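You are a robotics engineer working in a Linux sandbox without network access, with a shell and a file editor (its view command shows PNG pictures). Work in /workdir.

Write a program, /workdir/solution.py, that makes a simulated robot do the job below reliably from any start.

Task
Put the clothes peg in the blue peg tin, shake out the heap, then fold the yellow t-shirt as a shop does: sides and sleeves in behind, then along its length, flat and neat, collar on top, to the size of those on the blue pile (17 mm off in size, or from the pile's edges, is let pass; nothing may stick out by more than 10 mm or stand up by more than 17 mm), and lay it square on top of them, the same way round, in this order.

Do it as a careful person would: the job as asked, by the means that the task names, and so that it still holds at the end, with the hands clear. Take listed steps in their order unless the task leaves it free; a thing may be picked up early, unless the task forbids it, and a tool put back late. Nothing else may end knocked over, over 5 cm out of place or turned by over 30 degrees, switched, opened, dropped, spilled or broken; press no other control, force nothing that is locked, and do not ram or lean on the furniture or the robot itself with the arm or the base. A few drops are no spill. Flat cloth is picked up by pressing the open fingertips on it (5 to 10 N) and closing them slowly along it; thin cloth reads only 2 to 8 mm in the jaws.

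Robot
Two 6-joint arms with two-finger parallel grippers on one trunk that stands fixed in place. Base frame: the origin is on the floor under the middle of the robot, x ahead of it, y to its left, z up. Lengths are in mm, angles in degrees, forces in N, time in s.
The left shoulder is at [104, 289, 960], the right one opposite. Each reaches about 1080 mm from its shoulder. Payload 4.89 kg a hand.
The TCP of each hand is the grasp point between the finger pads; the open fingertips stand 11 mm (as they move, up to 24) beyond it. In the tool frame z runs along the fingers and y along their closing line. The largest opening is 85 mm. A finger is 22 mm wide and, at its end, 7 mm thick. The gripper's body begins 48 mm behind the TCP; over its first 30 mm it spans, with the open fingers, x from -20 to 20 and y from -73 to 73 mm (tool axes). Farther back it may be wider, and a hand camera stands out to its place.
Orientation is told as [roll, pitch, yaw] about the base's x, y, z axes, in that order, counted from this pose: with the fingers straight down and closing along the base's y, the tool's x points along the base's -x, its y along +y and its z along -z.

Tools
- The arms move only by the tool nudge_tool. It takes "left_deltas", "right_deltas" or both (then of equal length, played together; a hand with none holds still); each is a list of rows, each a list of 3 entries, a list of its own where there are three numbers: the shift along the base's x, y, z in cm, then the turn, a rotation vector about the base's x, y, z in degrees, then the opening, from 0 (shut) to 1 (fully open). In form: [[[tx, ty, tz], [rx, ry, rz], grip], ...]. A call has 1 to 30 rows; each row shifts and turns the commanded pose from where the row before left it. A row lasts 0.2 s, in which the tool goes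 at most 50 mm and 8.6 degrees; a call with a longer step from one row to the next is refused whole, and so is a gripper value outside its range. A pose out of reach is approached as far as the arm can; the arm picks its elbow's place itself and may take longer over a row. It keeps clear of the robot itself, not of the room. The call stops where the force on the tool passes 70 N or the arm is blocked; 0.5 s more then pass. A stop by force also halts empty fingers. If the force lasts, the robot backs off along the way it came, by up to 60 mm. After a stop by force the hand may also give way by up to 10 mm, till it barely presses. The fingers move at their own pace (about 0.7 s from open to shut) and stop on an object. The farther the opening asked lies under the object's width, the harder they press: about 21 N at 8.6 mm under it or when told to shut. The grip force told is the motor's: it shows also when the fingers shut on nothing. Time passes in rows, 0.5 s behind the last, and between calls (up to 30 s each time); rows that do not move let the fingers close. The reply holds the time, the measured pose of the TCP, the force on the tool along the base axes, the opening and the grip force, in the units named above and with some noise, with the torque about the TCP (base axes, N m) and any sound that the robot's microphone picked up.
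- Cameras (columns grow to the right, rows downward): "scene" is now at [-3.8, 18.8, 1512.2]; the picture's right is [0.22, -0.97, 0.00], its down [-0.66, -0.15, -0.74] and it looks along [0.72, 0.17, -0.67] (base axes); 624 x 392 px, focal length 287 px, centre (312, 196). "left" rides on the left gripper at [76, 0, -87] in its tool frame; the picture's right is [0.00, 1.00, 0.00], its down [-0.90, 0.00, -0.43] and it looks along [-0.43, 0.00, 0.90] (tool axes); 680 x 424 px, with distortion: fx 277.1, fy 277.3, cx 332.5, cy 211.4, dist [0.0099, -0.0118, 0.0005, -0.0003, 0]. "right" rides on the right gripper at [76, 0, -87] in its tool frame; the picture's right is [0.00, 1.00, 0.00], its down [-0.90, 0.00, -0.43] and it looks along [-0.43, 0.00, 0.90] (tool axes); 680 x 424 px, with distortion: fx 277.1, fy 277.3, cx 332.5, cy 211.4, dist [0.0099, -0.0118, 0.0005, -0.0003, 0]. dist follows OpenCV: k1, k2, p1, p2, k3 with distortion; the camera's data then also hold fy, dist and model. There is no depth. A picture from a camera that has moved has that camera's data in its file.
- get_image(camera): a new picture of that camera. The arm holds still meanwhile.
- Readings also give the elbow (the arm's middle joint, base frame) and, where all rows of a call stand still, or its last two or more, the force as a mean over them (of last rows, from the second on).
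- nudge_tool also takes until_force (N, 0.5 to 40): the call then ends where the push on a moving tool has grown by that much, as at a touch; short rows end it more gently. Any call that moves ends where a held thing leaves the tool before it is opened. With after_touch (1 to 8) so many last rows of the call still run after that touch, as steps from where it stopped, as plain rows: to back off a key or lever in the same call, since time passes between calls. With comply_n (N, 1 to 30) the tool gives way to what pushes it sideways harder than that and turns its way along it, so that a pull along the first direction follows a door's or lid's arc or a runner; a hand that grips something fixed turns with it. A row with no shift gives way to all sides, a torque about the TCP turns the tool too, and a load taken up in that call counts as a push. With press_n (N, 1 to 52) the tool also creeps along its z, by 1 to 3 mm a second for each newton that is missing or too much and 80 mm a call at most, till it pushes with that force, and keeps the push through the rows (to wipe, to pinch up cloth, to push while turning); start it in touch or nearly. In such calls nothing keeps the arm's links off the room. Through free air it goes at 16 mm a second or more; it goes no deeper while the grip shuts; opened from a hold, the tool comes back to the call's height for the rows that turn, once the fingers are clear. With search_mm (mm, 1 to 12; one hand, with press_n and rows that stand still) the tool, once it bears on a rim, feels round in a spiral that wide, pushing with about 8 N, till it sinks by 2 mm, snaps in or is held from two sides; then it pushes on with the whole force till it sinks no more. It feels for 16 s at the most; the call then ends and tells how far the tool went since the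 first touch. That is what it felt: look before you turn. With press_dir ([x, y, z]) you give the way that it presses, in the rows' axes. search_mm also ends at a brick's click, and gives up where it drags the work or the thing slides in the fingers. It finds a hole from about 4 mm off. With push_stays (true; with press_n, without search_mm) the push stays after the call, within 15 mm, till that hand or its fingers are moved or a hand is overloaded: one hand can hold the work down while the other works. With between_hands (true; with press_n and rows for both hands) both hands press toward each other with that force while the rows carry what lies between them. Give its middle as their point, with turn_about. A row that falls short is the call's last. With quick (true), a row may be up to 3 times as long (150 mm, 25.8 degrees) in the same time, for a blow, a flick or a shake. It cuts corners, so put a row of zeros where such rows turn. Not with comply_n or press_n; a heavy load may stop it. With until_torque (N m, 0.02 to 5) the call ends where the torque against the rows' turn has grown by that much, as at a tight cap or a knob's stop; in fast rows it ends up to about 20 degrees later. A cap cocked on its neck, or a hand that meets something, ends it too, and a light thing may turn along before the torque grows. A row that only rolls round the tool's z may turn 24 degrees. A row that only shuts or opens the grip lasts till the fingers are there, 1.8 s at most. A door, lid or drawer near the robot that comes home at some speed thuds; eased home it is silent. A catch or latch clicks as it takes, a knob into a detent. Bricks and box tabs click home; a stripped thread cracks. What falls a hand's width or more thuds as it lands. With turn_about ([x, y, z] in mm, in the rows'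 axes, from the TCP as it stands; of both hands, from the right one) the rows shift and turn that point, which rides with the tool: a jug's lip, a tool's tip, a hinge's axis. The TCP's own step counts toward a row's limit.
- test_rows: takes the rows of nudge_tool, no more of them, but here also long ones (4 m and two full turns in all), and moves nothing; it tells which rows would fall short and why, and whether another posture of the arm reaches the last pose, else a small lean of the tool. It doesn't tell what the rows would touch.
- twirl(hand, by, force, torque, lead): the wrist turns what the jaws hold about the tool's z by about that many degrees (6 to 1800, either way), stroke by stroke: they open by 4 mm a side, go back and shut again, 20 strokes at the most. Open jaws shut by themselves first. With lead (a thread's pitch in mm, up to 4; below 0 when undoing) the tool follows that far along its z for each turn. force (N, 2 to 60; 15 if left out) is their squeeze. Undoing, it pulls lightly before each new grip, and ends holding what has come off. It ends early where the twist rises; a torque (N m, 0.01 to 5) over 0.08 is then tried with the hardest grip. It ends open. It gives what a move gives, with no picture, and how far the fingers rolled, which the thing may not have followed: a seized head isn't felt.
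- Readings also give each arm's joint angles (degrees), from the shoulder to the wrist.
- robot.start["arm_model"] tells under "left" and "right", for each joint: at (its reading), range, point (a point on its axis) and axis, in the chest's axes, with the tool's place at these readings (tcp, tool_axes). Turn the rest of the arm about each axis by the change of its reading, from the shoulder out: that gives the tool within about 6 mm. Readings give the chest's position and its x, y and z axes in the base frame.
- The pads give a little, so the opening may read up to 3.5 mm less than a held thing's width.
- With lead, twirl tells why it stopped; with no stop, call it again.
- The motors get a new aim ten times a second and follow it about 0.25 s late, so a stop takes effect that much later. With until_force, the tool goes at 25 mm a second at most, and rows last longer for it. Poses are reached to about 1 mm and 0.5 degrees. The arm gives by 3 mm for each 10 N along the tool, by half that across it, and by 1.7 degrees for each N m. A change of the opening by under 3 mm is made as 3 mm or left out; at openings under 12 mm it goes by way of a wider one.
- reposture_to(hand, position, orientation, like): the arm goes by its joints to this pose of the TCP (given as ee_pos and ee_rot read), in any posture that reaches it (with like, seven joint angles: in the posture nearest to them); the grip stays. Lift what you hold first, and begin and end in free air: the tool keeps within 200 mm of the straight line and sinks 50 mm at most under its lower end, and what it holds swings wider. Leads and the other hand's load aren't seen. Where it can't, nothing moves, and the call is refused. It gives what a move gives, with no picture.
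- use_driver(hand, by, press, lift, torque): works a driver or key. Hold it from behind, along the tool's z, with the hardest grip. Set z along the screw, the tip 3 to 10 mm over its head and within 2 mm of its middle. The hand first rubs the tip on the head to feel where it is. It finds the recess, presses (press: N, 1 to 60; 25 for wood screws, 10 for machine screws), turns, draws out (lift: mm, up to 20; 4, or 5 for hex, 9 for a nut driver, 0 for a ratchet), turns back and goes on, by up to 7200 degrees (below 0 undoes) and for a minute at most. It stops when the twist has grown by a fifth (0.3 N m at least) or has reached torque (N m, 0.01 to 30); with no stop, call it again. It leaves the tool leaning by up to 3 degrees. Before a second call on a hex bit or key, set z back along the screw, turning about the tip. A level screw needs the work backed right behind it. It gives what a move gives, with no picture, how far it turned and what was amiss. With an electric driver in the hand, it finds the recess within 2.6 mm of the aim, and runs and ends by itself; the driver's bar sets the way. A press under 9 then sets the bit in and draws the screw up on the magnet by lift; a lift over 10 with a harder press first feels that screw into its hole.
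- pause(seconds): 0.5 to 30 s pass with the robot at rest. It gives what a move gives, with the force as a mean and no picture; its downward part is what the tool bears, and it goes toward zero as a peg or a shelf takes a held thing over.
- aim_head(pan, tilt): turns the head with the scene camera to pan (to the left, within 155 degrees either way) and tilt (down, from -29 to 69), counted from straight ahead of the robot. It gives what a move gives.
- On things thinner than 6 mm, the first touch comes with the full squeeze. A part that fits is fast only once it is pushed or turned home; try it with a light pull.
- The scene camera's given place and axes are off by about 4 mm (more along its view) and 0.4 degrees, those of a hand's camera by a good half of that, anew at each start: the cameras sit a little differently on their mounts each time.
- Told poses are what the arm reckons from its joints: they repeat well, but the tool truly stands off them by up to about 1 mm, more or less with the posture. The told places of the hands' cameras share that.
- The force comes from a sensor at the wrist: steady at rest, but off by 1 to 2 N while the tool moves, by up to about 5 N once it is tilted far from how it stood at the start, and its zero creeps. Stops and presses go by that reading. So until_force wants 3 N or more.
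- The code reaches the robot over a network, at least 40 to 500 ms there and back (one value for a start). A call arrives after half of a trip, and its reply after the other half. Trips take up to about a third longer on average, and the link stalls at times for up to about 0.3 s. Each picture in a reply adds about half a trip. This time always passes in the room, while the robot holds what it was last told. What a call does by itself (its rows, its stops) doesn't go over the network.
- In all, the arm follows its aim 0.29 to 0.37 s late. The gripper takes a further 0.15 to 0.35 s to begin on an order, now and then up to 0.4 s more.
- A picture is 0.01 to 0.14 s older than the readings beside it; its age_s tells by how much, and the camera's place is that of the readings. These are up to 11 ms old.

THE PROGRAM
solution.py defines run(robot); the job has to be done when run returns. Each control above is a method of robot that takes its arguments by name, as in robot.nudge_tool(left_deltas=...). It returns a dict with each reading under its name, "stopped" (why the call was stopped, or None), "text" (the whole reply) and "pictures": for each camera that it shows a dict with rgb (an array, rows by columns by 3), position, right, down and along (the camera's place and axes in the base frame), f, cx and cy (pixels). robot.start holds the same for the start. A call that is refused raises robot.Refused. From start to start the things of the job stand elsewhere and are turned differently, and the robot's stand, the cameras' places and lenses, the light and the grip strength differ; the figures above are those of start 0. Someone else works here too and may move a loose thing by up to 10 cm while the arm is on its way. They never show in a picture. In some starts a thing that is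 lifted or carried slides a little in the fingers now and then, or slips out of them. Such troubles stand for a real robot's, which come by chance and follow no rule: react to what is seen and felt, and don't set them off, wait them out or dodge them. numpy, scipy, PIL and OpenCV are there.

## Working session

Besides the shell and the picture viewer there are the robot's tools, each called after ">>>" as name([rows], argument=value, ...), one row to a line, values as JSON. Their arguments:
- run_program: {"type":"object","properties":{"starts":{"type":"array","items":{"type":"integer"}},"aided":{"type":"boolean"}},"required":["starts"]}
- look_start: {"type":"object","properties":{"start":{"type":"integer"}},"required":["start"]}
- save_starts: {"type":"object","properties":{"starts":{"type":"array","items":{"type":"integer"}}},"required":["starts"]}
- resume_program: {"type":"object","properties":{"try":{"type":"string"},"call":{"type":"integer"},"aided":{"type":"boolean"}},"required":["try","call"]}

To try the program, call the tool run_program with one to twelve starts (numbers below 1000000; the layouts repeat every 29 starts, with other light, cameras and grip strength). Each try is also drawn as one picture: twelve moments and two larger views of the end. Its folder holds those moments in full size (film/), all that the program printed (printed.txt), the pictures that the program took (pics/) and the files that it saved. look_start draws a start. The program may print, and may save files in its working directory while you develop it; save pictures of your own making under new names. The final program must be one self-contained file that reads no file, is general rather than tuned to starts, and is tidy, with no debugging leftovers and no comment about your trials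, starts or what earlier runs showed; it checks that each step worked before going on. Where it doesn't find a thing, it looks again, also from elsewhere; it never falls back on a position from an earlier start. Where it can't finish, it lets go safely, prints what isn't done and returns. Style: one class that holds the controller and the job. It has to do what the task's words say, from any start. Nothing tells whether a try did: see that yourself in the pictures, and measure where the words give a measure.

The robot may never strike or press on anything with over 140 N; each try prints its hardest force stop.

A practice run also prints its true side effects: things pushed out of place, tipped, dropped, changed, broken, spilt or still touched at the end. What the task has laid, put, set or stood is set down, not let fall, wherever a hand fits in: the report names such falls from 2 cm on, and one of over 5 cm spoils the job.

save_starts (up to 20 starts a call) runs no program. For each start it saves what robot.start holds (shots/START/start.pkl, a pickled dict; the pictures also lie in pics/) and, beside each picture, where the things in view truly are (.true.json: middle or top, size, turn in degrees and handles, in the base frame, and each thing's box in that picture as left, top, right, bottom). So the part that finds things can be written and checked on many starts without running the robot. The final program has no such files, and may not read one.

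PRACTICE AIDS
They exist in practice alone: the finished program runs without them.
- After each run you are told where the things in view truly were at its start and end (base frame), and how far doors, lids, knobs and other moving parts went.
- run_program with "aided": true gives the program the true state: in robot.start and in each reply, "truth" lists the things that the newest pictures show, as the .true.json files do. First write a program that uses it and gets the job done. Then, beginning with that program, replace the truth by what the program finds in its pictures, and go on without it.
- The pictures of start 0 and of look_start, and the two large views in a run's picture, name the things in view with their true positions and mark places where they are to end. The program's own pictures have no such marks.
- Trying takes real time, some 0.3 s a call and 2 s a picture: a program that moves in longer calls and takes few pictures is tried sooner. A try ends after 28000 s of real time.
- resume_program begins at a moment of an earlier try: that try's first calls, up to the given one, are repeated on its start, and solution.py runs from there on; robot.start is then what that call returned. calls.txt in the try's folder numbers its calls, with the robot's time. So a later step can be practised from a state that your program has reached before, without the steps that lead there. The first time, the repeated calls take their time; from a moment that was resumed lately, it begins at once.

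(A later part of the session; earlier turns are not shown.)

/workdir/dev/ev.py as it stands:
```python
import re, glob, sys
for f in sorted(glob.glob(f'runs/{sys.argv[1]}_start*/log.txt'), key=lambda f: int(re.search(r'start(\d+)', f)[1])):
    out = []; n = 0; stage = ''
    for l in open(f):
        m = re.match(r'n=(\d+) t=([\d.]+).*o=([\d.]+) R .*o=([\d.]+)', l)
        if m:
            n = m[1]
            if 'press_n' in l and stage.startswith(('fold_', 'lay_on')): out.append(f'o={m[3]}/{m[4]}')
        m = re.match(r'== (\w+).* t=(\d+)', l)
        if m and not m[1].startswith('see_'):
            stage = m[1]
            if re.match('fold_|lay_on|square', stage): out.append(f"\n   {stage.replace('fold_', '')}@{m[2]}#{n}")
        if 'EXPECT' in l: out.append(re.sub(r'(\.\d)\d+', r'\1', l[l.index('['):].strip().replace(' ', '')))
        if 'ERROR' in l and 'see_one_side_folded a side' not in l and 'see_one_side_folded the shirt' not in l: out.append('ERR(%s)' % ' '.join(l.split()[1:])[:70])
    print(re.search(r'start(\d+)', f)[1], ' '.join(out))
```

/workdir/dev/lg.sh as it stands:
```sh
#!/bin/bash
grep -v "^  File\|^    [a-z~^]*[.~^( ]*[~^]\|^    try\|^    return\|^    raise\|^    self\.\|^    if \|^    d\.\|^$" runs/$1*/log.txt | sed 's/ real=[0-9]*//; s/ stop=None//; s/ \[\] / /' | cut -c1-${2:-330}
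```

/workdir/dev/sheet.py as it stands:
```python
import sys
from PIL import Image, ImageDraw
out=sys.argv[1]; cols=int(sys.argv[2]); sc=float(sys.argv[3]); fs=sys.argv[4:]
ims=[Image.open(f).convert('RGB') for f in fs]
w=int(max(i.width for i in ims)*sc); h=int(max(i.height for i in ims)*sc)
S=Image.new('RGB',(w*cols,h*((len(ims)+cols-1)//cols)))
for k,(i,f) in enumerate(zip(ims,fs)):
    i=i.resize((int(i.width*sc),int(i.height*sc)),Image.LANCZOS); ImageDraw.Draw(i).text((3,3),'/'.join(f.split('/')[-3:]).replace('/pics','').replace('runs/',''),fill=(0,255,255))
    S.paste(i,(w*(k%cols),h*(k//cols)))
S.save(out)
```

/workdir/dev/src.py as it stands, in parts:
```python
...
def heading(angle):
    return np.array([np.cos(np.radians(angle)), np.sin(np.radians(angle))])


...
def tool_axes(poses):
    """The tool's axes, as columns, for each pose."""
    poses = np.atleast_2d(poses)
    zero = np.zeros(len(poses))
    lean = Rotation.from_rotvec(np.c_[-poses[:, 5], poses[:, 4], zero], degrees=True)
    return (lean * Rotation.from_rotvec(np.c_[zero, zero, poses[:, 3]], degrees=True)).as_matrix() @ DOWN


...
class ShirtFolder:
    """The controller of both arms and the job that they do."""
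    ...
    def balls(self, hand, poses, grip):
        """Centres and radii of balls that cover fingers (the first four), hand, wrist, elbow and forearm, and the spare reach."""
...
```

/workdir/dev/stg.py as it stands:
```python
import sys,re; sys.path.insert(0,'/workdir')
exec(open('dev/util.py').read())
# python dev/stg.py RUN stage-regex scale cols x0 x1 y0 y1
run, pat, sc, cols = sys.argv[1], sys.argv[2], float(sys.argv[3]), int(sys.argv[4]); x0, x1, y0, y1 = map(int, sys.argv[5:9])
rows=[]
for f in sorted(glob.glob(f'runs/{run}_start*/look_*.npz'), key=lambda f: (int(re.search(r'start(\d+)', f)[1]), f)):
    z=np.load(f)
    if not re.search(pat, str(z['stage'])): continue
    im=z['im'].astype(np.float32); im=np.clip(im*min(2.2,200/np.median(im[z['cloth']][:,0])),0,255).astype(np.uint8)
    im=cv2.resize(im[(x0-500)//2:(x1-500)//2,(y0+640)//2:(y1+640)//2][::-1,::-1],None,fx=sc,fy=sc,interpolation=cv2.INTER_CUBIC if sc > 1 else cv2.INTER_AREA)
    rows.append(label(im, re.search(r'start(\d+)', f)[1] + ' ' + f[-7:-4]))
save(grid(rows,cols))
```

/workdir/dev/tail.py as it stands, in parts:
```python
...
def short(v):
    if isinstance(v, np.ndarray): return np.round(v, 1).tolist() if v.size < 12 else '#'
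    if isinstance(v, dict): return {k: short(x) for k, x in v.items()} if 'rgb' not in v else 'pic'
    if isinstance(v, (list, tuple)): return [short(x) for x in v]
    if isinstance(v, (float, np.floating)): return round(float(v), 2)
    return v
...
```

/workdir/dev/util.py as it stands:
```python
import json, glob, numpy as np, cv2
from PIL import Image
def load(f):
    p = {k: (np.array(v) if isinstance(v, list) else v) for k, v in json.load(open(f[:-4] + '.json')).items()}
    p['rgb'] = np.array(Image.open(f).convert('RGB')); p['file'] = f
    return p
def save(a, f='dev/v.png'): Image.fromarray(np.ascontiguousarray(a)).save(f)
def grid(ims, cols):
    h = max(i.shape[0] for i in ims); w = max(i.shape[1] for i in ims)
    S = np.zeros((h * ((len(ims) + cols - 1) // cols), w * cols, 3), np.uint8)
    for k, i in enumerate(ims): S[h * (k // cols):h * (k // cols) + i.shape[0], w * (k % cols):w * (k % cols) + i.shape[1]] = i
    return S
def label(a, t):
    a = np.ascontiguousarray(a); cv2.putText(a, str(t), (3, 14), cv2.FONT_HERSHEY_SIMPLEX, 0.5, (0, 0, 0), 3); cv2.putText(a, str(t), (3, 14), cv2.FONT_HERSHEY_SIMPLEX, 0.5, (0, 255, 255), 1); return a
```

View /workdir/dev/v.png

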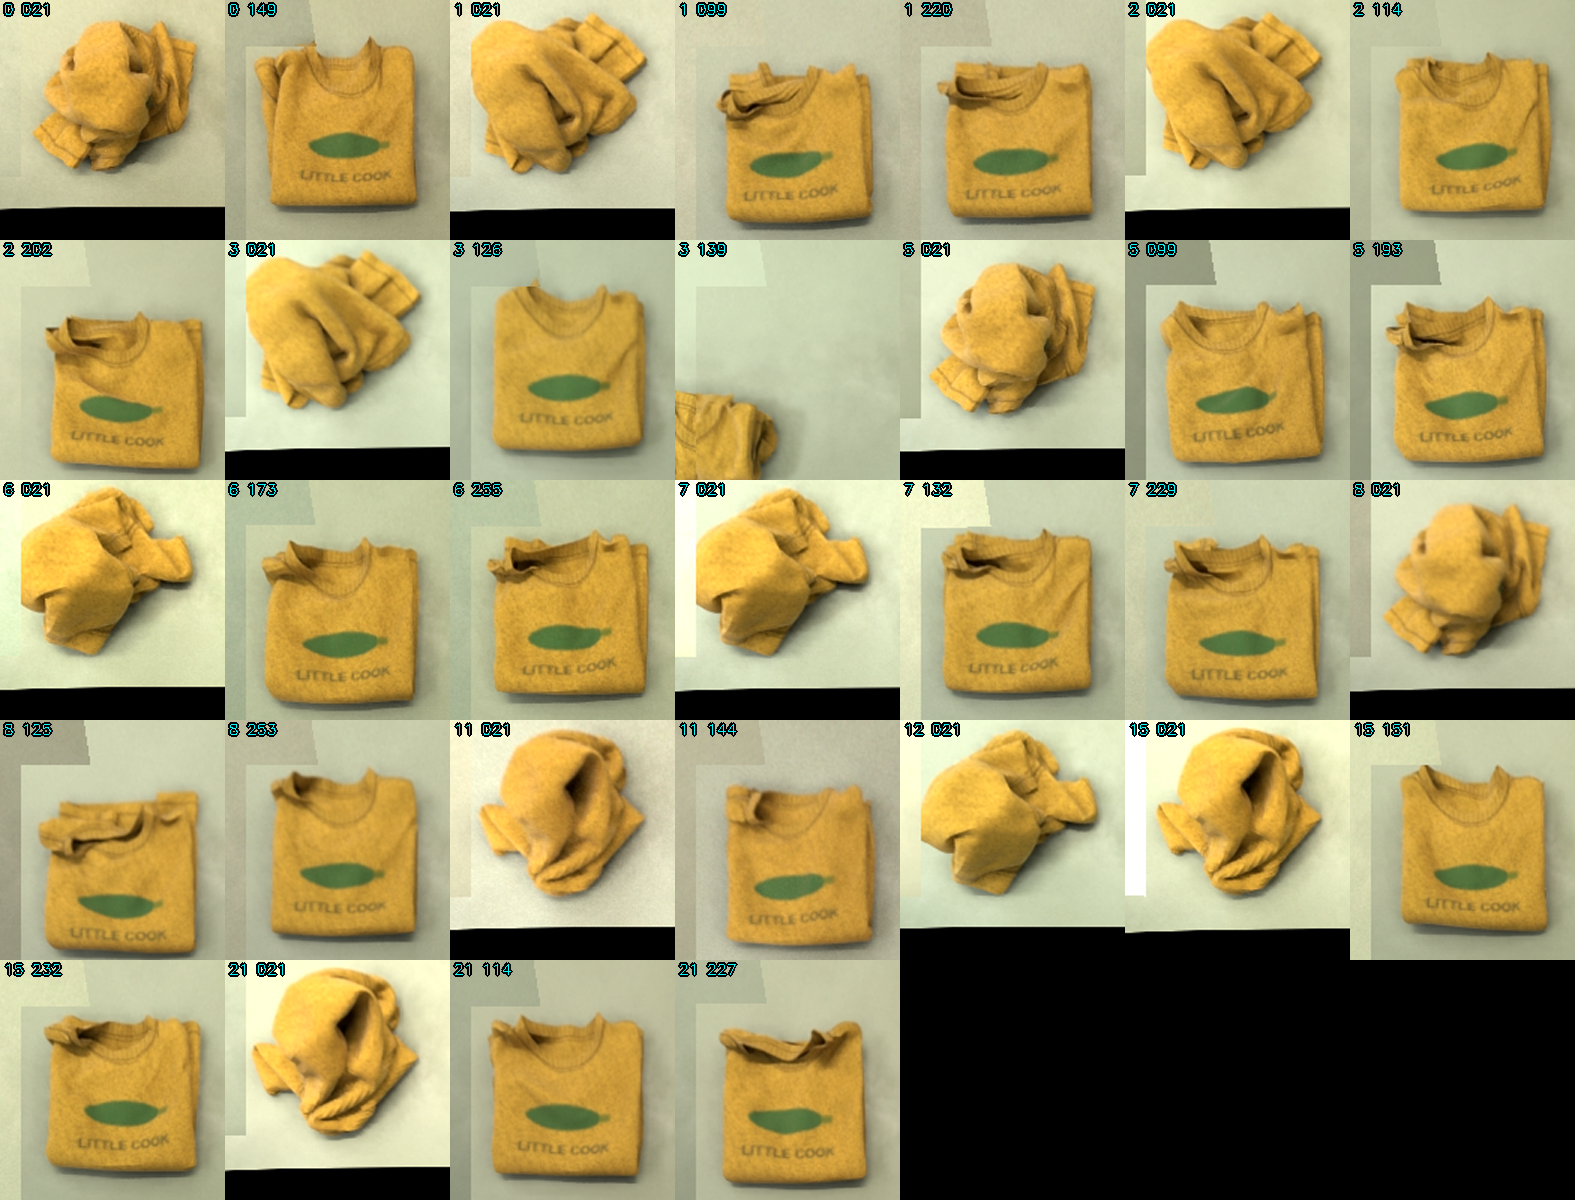

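```bash
cd /workdir; for s in 0 8 3; do echo "--- $s"; awk '/== lay_on_pile/{p=1} p{print; n++} n>19{exit}' runs/026_start$s/log.txt | sed 's/ real=[0-9]*//; s/ stop=None//; s/ \[\] / /' | cut -c1-300; done; ls runs/026_start0/pics | grep png | sed -n '55,75p' | tr '\n' ' '; ls runs/026_start8/pics | grep png | tail -22 | tr '\n' ' '
```

```text
--- 0
== lay_on_pile ['#', [883.7, 52.9, 3.2], 217.34] {} t=366
    choose_pinch -> {'left': [808.8, 139.4, 743.0, 3.2, 0.0, 0.0], 'right': [818.8, -41.4, 743.0, 3.2, 0.0, 0.0]}
n=150 t=369.9 rows=[8, 8] L [809.4, 138.6, 769.7] F[-1.3, -0.4, 7.5] o=43.5 R [819.3, -40.0, 769.2] F[0.5, 0.4, 8.0] o=43.2 
n=151 t=372.8 rows=[3, 3] ['press_n', 'press_dir'] L [809.8, 138.2, 770.7] F[-0.6, -3.9, 7.1] o=3.6 R [819.2, -39.3, 771.6] F[0.6, 4.4, 7.3] o=6.3 
n=152 t=376.4 rows=[13, 13] L [657.7, 130.1, 984.8] F[-0.5, -0.4, -0.6] o=3.3 R [667.2, -46.2, 983.6] F[0.5, 0.5, -0.8] o=6.0 
n=153 t=382.6 rows=[26, 26] L [856.5, -131.8, 819.4] F[-1.9, -1.2, 0.4] o=3.3 R [831.0, -305.3, 819.4] F[0.4, 2.6, 1.2] o=5.1 
n=155 t=385.6 rows=[3, 3] L [858.3, -119.6, 873.3] F[-2.2, -1.7, 0.4] o=33.9 R [828.9, -317.5, 872.9] F[0.5, 3.4, -0.9] o=34.5 
== square_up {} t=385
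n=156 t=389.0 rows=[12] L [691.0, 312.4, 1132.5] F[-0.4, -0.3, -0.1] o=85.2 R [829.1, -316.9, 873.0] F[0.3, 3.2, -1.0] o=34.5 
== see_packet [-8.65, 54.0] {'right': [750.42, -216.3, 310]} t=389
n=157 t=391.2 rows=[5] L [691.2, 312.2, 1132.4] F[0.4, -0.1, -0.2] o=85.2 R [746.2, -217.4, 1071.8] F[0.5, -0.2, -0.6] o=84.9 
    TRUTH 158 {'camera': 'right'} {'corners': [[699.0, -312.0, 797.0], [892.0, -332.0, 800.0], [916.0, -129.0, 789.0], [730.0, -113.0, 793.0]], 'top_z': 822.0, 'own_corners': [[902.0, -147.0, 814.0], [899.0, -271.0, 788.0], [842.0, -199.0, 790.0], [822.0, -230.0, 788.0]], 'lies_open': 0.3, 'neck': [
    EXPECT the folded shirt is off in size [16.5, -12.39]
   ERROR see_packet the folded shirt is off in size
   ERROR square_up the folded shirt is off in size
== let_go {} t=391
n=159 t=392.9 rows=[1, 1] L [691.3, 312.1, 1132.4] F[0.2, -0.3, 0.2] o=85.2 R [746.7, -217.6, 1071.7] F[0.5, 0.0, -0.5] o=84.9 
n=161 t=396.4 rows=[6, 6] L [691.3, 312.1, 1132.3] F[0.0, -0.2, 0.0] o=85.2 R [656.3, 29.7, 1131.4] F[0.7, 0.1, -0.2] o=84.9 
    find_hem -> [[[723.5, -346.7], [948.5, -392.3]], 8.16]
    flat_frame -> None
--- 8
== lay_on_pile ['#', [870.7, 37.0, -1.3], 217.83] {} t=562
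    choose_pinch -> {'left': [802.6, 121.1, 743.0, -1.3, 0.0, -0.0], 'right': [798.9, -41.4, 743.0, -1.3, 0.0, -0.0]}
n=254 t=564.7 rows=[8, 8] L [802.7, 119.2, 768.8] F[-2.1, -1.1, 9.6] o=44.0 R [798.7, -43.5, 768.7] F[-0.7, 0.3, 6.2] o=43.2 
n=255 t=567.3 rows=[3, 3] ['press_n', 'press_dir'] L [802.7, 116.6, 771.8] F[0.5, -7.6, 7.6] o=4.8 R [798.6, -40.7, 770.7] F[-1.5, 6.5, 7.8] o=3.6 
n=256 t=570.6 rows=[13, 13] L [650.9, 120.2, 983.7] F[-0.4, -4.3, -1.3] o=4.4 R [645.9, -36.1, 983.2] F[0.8, 5.3, -0.3] o=3.6 
n=257 t=577.4 rows=[30, 30] L [809.0, -293.3, 836.2] F[-1.0, -1.6, -0.4] o=4.4 R [764.6, -443.8, 839.0] F[0.7, 3.5, 1.3] o=3.6 
n=258 t=578.6 rows=[2, 2] L [816.7, -293.3, 818.6] F[-0.9, -2.4, 4.4] o=4.4 R [770.5, -445.9, 817.6] F[0.6, 3.9, 1.5] o=3.6 
n=260 t=582.5 rows=[3, 3] L [820.9, -279.7, 870.4] F[-0.6, 2.9, -1.8] o=34.4 R [766.4, -457.9, 871.4] F[-0.5, -0.4, 0.8] o=34.4 
== square_up {} t=582
n=261 t=586.3 rows=[14] L [691.4, 315.1, 1131.4] F[0.1, 0.8, -0.6] o=84.8 R [766.3, -457.8, 871.5] F[-0.3, -1.5, 1.1] o=34.4 
== see_packet [-18.43, 54.0] {'right': [701.14, -366.38, 310]} t=586
n=262 t=588.1 rows=[5] L [691.4, 315.1, 1130.8] F[-0.2, 1.3, -0.6] o=84.8 R [697.3, -368.2, 1070.4] F[0.3, 0.3, -0.7] o=85.2 
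    TRUTH 263 {'camera': 'right'} {'corners': [[654.0, -365.0, 799.0], [828.0, -480.0, 796.0], [884.0, -312.0, 790.0], [717.0, -209.0, 757.0]], 'top_z': 834.0, 'own_corners': [[855.0, -299.0, 783.0], [743.0, -231.0, 744.0], [730.0, -409.0, 783.0], [746.0, -330.0, 782.0]], 'lies_open': 0.3, 'neck': [
    EXPECT the folded shirt is off in size [4.0, 3.64]
    EXPECT the folded shirt is not neat [13.32, 8.74, 1.54]
   ERROR see_packet the folded shirt is not neat
   ERROR square_up the folded shirt is not neat
== let_go {} t=588
n=264 t=589.1 rows=[1, 1] L [691.4, 315.2, 1130.9] F[-0.3, 1.2, -0.3] o=84.8 R [697.4, -367.8, 1070.2] F[0.5, -0.6, -0.7] o=85.2 
    LAG left 6
--- 3
== lay_on_pile ['#', [882.4, 43.6, 0.6], 221.69] {} t=323
    choose_pinch -> {'left': [811.6, 125.4, 743.0, 0.6, 0.0, 0.0], 'right': [813.3, -41.1, 743.0, 0.6, 0.0, 0.0]}
n=127 t=328.0 rows=[8, 8] L [812.3, 125.6, 769.3] F[-0.5, 0.1, 8.1] o=44.0 R [814.3, -40.4, 767.8] F[-0.7, 0.9, 8.5] o=44.0 
n=128 t=334.4 rows=[3, 3] ['press_n', 'press_dir'] L [812.4, 123.7, 773.0] F[0.0, -5.9, 6.4] o=5.2 R [813.7, -37.7, 771.1] F[-0.1, 7.6, 6.8] o=6.8 
n=129 t=338.1 rows=[13, 13] L [655.9, 121.2, 989.3] F[-0.2, -5.1, 0.1] o=4.4 R [657.6, -38.2, 987.6] F[0.3, 5.3, -1.6] o=4.8 
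n=130 t=343.4 rows=[30, 30] stop=stopped in row 23 (right hand): the arm was blocked (forearm on something outside); the commanded pose is now the measured one L [648.7, -312.9, 978.1] F[0.8, -2.9, 0.1] o=4.4 R [708.0, -459.2, 976.7] F[-0.9, 2.8, -2.3] o=4.8 the right forearm leant on something, up 
    LAG left 217
    LAG right 218
   ERROR lay_on_pile a move was cut short: stopped in row 23 (right hand): the arm was blocked (forearm on something outside); the commanded pose is now the measured one
== let_go {} t=343
n=131 t=350.6 rows=[30, 30] L [731.6, 234.0, 855.7] F[0.1, -0.7, 0.5] o=4.4 R [731.8, 85.2, 854.4] F[0.3, 0.8, -1.0] o=4.8 the right forearm leant on something, up to 8 N | stops so far: 1
n=132 t=353.0 rows=[4, 4] L [656.6, 234.5, 784.3] F[0.1, 0.8, 2.1] o=38.4 R [656.1, 84.3, 783.9] F[0.3, -1.1, 0.6] o=38.8 stops so far: 1
n=133 t=354.6 rows=[1, 1] L [656.6, 234.6, 783.8] F[-0.2, 0.9, 1.8] o=42.0 R [656.0, 84.1, 784.3] F[0.1, -1.0, 0.0] o=42.8 stops so far: 1
n=134 t=356.8 rows=[6] L [717.8, 191.5, 1013.5] F[-0.2, 0.2, 0.2] o=85.2 R [656.1, 84.1, 784.2] F[0.1, -0.6, 0.4] o=42.8 stops so far: 1
== find_pile {} t=356
n=135 t=360.6 rows=[13] L [718.0, 191.3, 1013.6] F[-0.5, 0.4, 0.5] o=85.2 R [727.8, -370.3, 1073.5] F[-0.1, 0.1, -1.0] o=85.2 stops so far: 1
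    TRUTH 136 {'camera': 'right'} {'corners': [[613.0, 88.0, 772.0], [706.0, 78.0, 786.0], [715.0, 262.0, 748.0], [626.0, 241.0, 763.0]], 'top_z': 812.0, 'own_corners': [[721.0, 194.0, 783.0], [715.0, 124.0, 781.0], [655.0, 188.0, 751.0], [688.0, 156.0, 771.0]], 'lies_open': 0.14, 'neck': [718.0, 16
    -> [806.8, -368.1, 21.8]
== see_packet [0.0, 14.0] {'left': [720, 190, 250], 'right': [700, -50, 250]} t=360
n=137 t=363.5 rows=[7, 7] L [717.9, 191.7, 1013.6] F[-0.3, 0.3, 0.5] o=85.2 R [696.8, -51.7, 1013.2] F[0.0, 0.2, -1.0] o=85.2 stops so far: 1
215_right.png 224_left.png 225_right.png 228_left.png 229_right.png 233_left.png 234_right.png 241_scene.png 242_left.png 244_scene.png 245_left.png 250_scene.png 251_right.png 253_scene.png 254_right.png 266_left.png 267_right.png 275_scene.png 279_left.png 280_right.png 294_left.png 240_left.png 241_right.png 249_scene.png 253_left.png 254_right.png 267_left.png 268_right.png 275_left.png 276_right.png 280_scene.png 282_scene.png 286_right.png 288_left.png 289_right.png 296_scene.png 300_right.png 304_left.png 305_right.png 311_scene.png 312_left.png 314_scene.png 315_left.png 
```

```bash
cd /workdir; grep "n=130 " runs/026_start3/log.txt; grep -n "^130\|^ *130" runs/026_start3/calls.txt | cut -c1-200; python dev/sheet.py dev/v.png 3 1.0 runs/026_start8/pics/280_scene.png runs/026_start8/pics/282_scene.png runs/026_start8/pics/286_right.png $(ls runs/026_start0/pics/1[6-9]*png | sed -n '5,9p'| tr '\n' ' ') shots/3/pics/*scene.png
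```

```text
n=130 t=343.4 real=3868 rows=[30, 30] [] stop=stopped in row 23 (right hand): the arm was blocked (forearm on something outside); the commanded pose is now the measured one L [648.7, -312.9, 978.1] F[0.8, -2.9, 0.1] o=4.4 R [708.0, -459.2, 976.7] F[-0.9, 2.8, -2.3] o=4.8 the right forearm leant on something, up to 30 N | stops so far: 1 | stopped in row 23 (right hand): the arm was blocked (forearm on something outside); the commanded pose is now the measured one
130:130 343.4 s nudge_tool
```

View /workdir/dev/v.png

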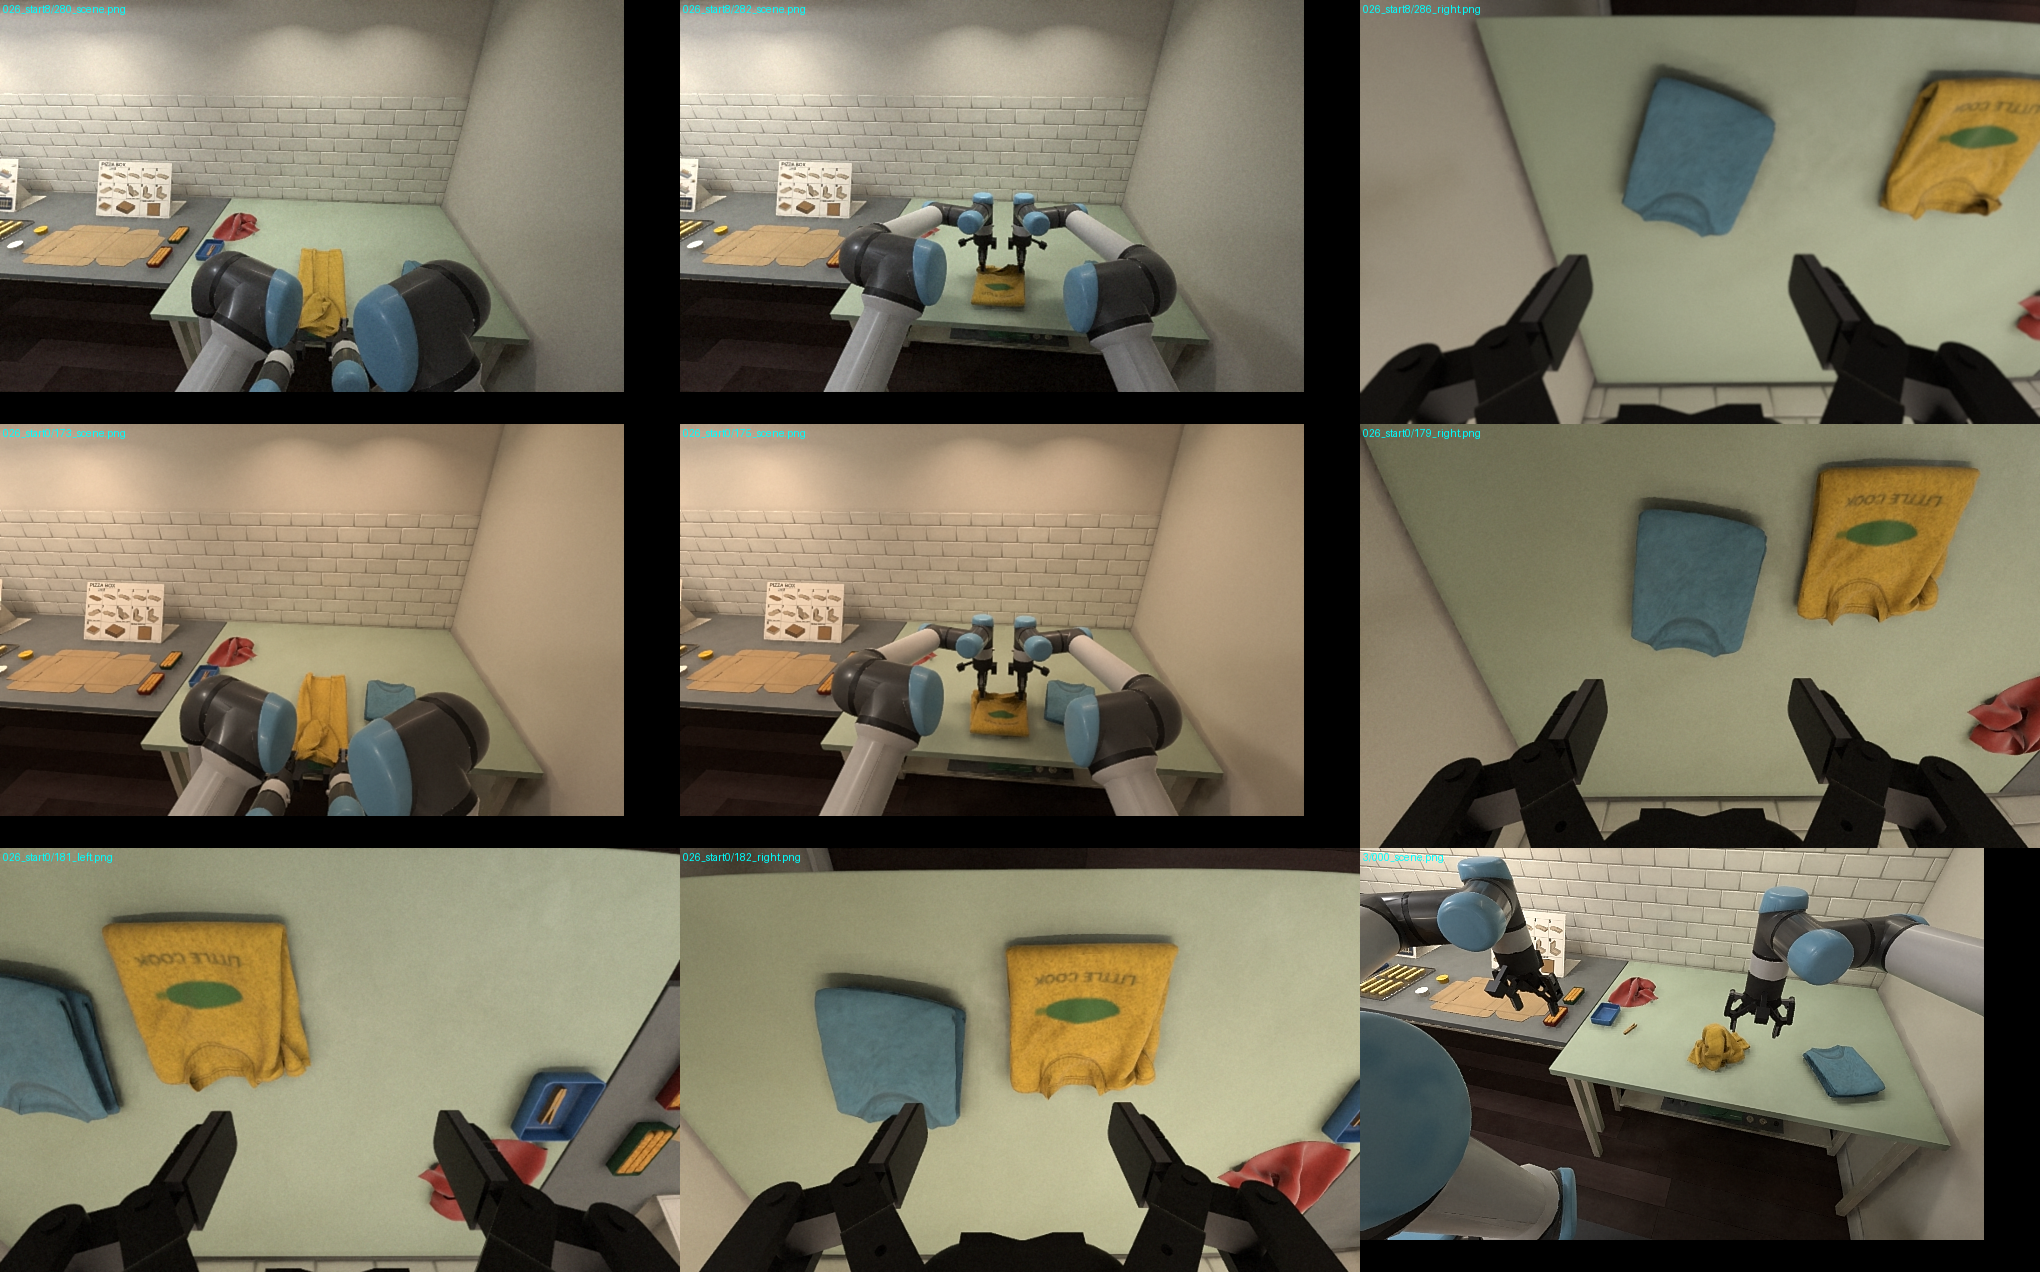

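```bash
cd /workdir; cat > dev/t20.py <<'E'
import sys, pickle; sys.path.insert(0,'dev')
from src import *
from util import *
p = load('runs/026_start8/pics/286_right.png')
def ray(p, c, r, z):
    d = p['along'] + p['right'] * (c - p['cx']) / p['f'] + p['down'] * (r - p['cy']) / p['f']; return p['position'] + d * (z - p['position'][2]) / d[2]
print(ray(p, 1476-1360, 18, 740), ray(p, 1596-1360, 383, 740))
class R: start = pickle.load(open('shots/3/start.pkl','rb'))
F = ShirtFolder(R); print(F.base)
for lean in (30, 28):
    a = heading(21.8); pose = np.array([0, 0, 0, 21.8, *(-lean * a)]); pose[:3] = np.array([708.0, -459.2, 976.7]) + 24 * tool_axes(pose)[0][:, 2]
    c, r, sp = F.balls('right', pose, 0); print(np.c_[c[0], r, c[0][:, 1] - r].round()[-8:])
E
python dev/t20.py; python dev/sheet.py dev/v.png 2 1.2 runs/026_start8/pics/296_scene.png runs/026_start8/pics/300_right.png $(ls runs/026_start0/pics/1[89]*png | sed -n '3,4p'| tr '\n' ' ')
```

```text
[ 588.68705241 -630.26817929  740.        ] [1430.02245851 -639.34129104  740.        ]
{'left': array([ 60. , 420. , 959.7]), 'right': array([  60. , -420. ,  959.7])}
[[ 553. -486. 1167.   52. -538.]
 [ 511. -468. 1149.   65. -533.]
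 [ 484. -529. 1149.   58. -587.]
 [ 214. -340. 1370.  100. -440.]
 [ 458. -591. 1149.   58. -649.]
 [ 397. -565. 1194.   54. -619.]
 [ 336. -539. 1239.   54. -593.]
 [ 276. -513. 1284.   54. -567.]]
[[ 559. -483. 1173.   52. -535.]
 [ 516. -465. 1155.   65. -530.]
 [ 490. -527. 1155.   58. -585.]
 [ 214. -339. 1370.  100. -439.]
 [ 465. -589. 1155.   58. -647.]
 [ 403. -563. 1199.   54. -617.]
 [ 341. -537. 1243.   54. -591.]
 [ 279. -512. 1287.   54. -566.]]
```

View /workdir/dev/v.png

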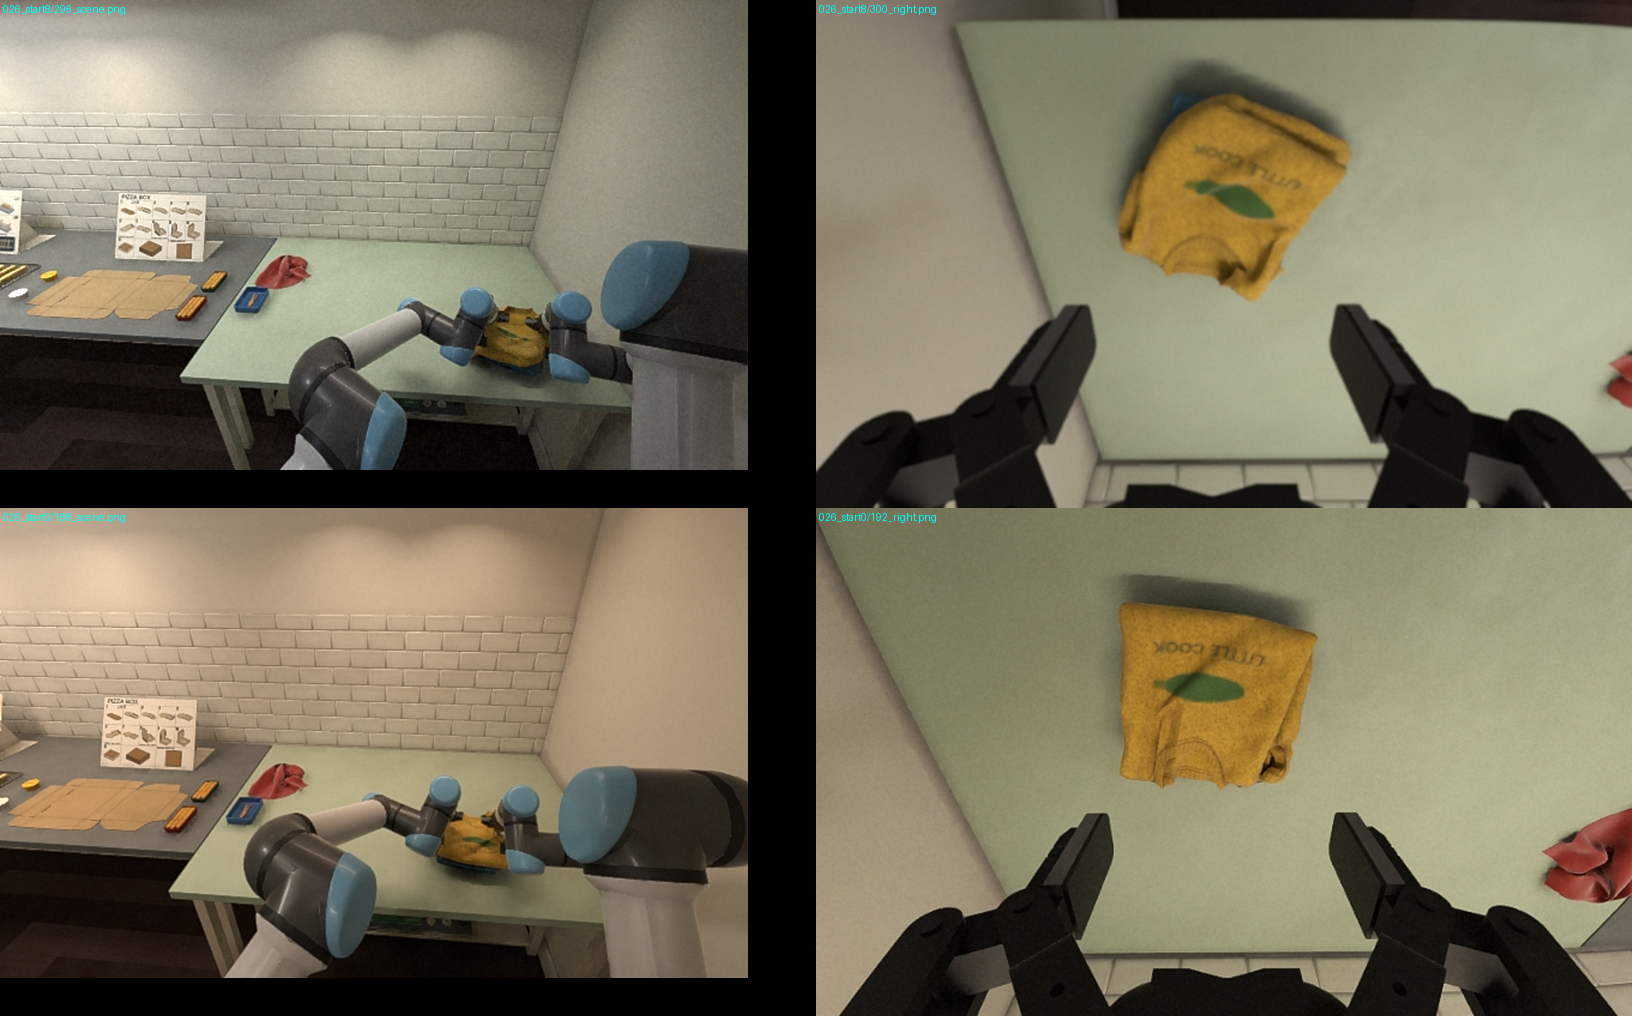

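```bash
cd /workdir
cat > dev/t21.py <<'E'
import re, glob, ast, numpy as np, sys
rows = []
for f in sorted(glob.glob(f'runs/{sys.argv[1]}_start*/log.txt')):
    L = open(f).read().split('\n')
    for i, l in enumerate(L):
        if l.startswith('== fold_first_side'):
            fr, corners = ast.literal_eval(l[l.index('['):l.index('{')])
            T0 = [x for x in L[:i] if 'TRUTH' in x][-1]; T0 = ast.literal_eval(T0[T0.index("{'corners"):])
            j = next((k for k in range(i, len(L)) if L[k].startswith('== see_one')), None)
            if j is None: continue
            ns = [re.search(r'L (\[.*?\]) F(\[.*?\]) o=([\d.]+) R (\[.*?\]) F(\[.*?\]) o=([\d.]+)', x) for x in L[i:j] if x.startswith('n=')]
            P = np.array([[eval(m[1]), eval(m[4])] for m in ns]); D = np.linalg.norm(P[:, 0] - P[:, 1], axis=1)
            res = [x for x in L[j:j + 12] if "-> ['#'" in x]
            if not res: continue
            f1 = ast.literal_eval(res[0][res[0].index('['):])[1]
            T = [x for x in L[j:j + 8] if 'TRUTH' in x][-1]; T = ast.literal_eval(T[T.index("{'corners"):])
            print(f[9:-8].ljust(8), 'fr', fr[2], 'len0 %.0f' % (corners[1][1] - fr[1]), 'neckv %.0f' % (T0['neck'][1] - fr[1]), 'hem/neck %.0f' % (np.mean([c[1] for c in T0['own_corners'][:2]]) - T0['neck'][1]), 'D %.0f %.0f' % (D[1], D[-2]), 'ntaut', len(ns) - 7, 'Lx %.0f Rx %.0f' % tuple(P[-2, :, 0]),
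                  'hem-L %.0f' % (f1[0] + 430 - P[-2, 0, 0]), 'f1', f1, 'neck', T['neck'])
E
python dev/t21.py 026
```

```text
start0   fr -89.4 len0 427 neckv 8 hem/neck 414 D 358 357 ntaut 3 Lx 939 Rx 582 hem-L 35 f1 [544.1, 37.1, 179.3] neck [561.0, 37.0, 714.0]
start0   fr -89.3 len0 411 neckv 11 hem/neck 407 D 346 356 ntaut 4 Lx 938 Rx 582 hem-L 29 f1 [537.6, 30.9, 180.6] neck [564.0, 36.0, 705.0]
start1   fr -86.9 len0 417 neckv 10 hem/neck 404 D 355 357 ntaut 3 Lx 931 Rx 574 hem-L 27 f1 [528.2, 27.6, 180.6] neck [566.0, 37.0, 696.0]
start1   fr -89.3 len0 417 neckv 9 hem/neck 414 D 352 352 ntaut 3 Lx 926 Rx 575 hem-L 36 f1 [532.2, 32.9, 180.3] neck [566.0, 42.0, 703.0]
start11  fr -88.2 len0 416 neckv 8 hem/neck 406 D 350 351 ntaut 3 Lx 928 Rx 577 hem-L 32 f1 [529.7, 34.5, 178.7] neck [566.0, 42.0, 703.0]
start11  fr -90.9 len0 422 neckv 8 hem/neck 405 D 352 361 ntaut 4 Lx 939 Rx 577 hem-L 42 f1 [550.2, 30.5, 179.7] neck [561.0, 40.0, 724.0]
start12  fr -87.7 len0 424 neckv 6 hem/neck 422 D 359 357 ntaut 3 Lx 934 Rx 577 hem-L 31 f1 [534.8, 30.2, 180.8] neck [565.0, 35.0, 703.0]
start15  fr -91.1 len0 411 neckv 13 hem/neck 400 D 340 341 ntaut 3 Lx 921 Rx 580 hem-L 49 f1 [540.3, 27.6, 179.7] neck [565.0, 33.0, 713.0]
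start15  fr -91.2 len0 419 neckv 14 hem/neck 406 D 349 360 ntaut 4 Lx 940 Rx 580 hem-L 30 f1 [539.6, 27.9, 180.4] neck [559.0, 40.0, 719.0]
start2   fr -89.2 len0 423 neckv 8 hem/neck 410 D 355 366 ntaut 4 Lx 944 Rx 578 hem-L 25 f1 [539.1, 32.8, 179.4] neck [561.0, 46.0, 716.0]
start2   fr -92.0 len0 420 neckv 5 hem/neck 413 D 347 348 ntaut 3 Lx 925 Rx 577 hem-L 27 f1 [522.4, 24.2, 180.1] neck [565.0, 37.0, 690.0]
start21  fr -88.7 len0 416 neckv 10 hem/neck 415 D 350 351 ntaut 3 Lx 930 Rx 579 hem-L 35 f1 [535.3, 33.7, 179.7] neck [568.0, 31.0, 704.0]
start21  fr -89.6 len0 417 neckv 10 hem/neck 416 D 350 339 ntaut 2 Lx 918 Rx 579 hem-L 40 f1 [528.3, 31.6, 179.9] neck [567.0, 33.0, 695.0]
start3   fr -93.0 len0 440 neckv 8 hem/neck 418 D 361 362 ntaut 3 Lx 941 Rx 580 hem-L 28 f1 [539.4, 31.4, 179.6] neck [562.0, 32.0, 707.0]
start5   fr -93.3 len0 426 neckv 7 hem/neck 412 D 349 349 ntaut 3 Lx 926 Rx 577 hem-L 32 f1 [528.8, 32.4, 181.0] neck [563.0, 41.0, 698.0]
start5   fr -89.9 len0 420 neckv 8 hem/neck 416 D 349 349 ntaut 3 Lx 926 Rx 577 hem-L 39 f1 [535.5, 34.9, 180.6] neck [563.0, 38.0, 706.0]
start6   fr -92.3 len0 417 neckv 10 hem/neck 409 D 344 358 ntaut 4 Lx 934 Rx 577 hem-L 26 f1 [530.8, 26.3, 181.3] neck [562.0, 36.0, 701.0]
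start6   fr -86.7 len0 411 neckv 10 hem/neck 406 D 348 358 ntaut 4 Lx 936 Rx 578 hem-L 30 f1 [535.8, 27.9, 180.9] neck [567.0, 31.0, 706.0]
start7   fr -91.7 len0 423 neckv 8 hem/neck 403 D 349 361 ntaut 4 Lx 937 Rx 576 hem-L 32 f1 [539.4, 30.3, 180.7] neck [565.0, 31.0, 710.0]
start7   fr -90.1 len0 421 neckv 7 hem/neck 416 D 352 352 ntaut 3 Lx 928 Rx 576 hem-L 35 f1 [532.7, 33.5, 179.9] neck [559.0, 41.0, 705.0]
start8   fr -92.6 len0 427 neckv 13 hem/neck 407 D 352 351 ntaut 3 Lx 926 Rx 575 hem-L 23 f1 [518.7, 25.2, 180.7] neck [557.0, 34.0, 694.0]
start8   fr -89.9 len0 431 neckv 14 hem/neck 416 D 362 362 ntaut 3 Lx 936 Rx 575 hem-L 27 f1 [533.2, 29.1, 180.1] neck [559.0, 43.0, 709.0]
```

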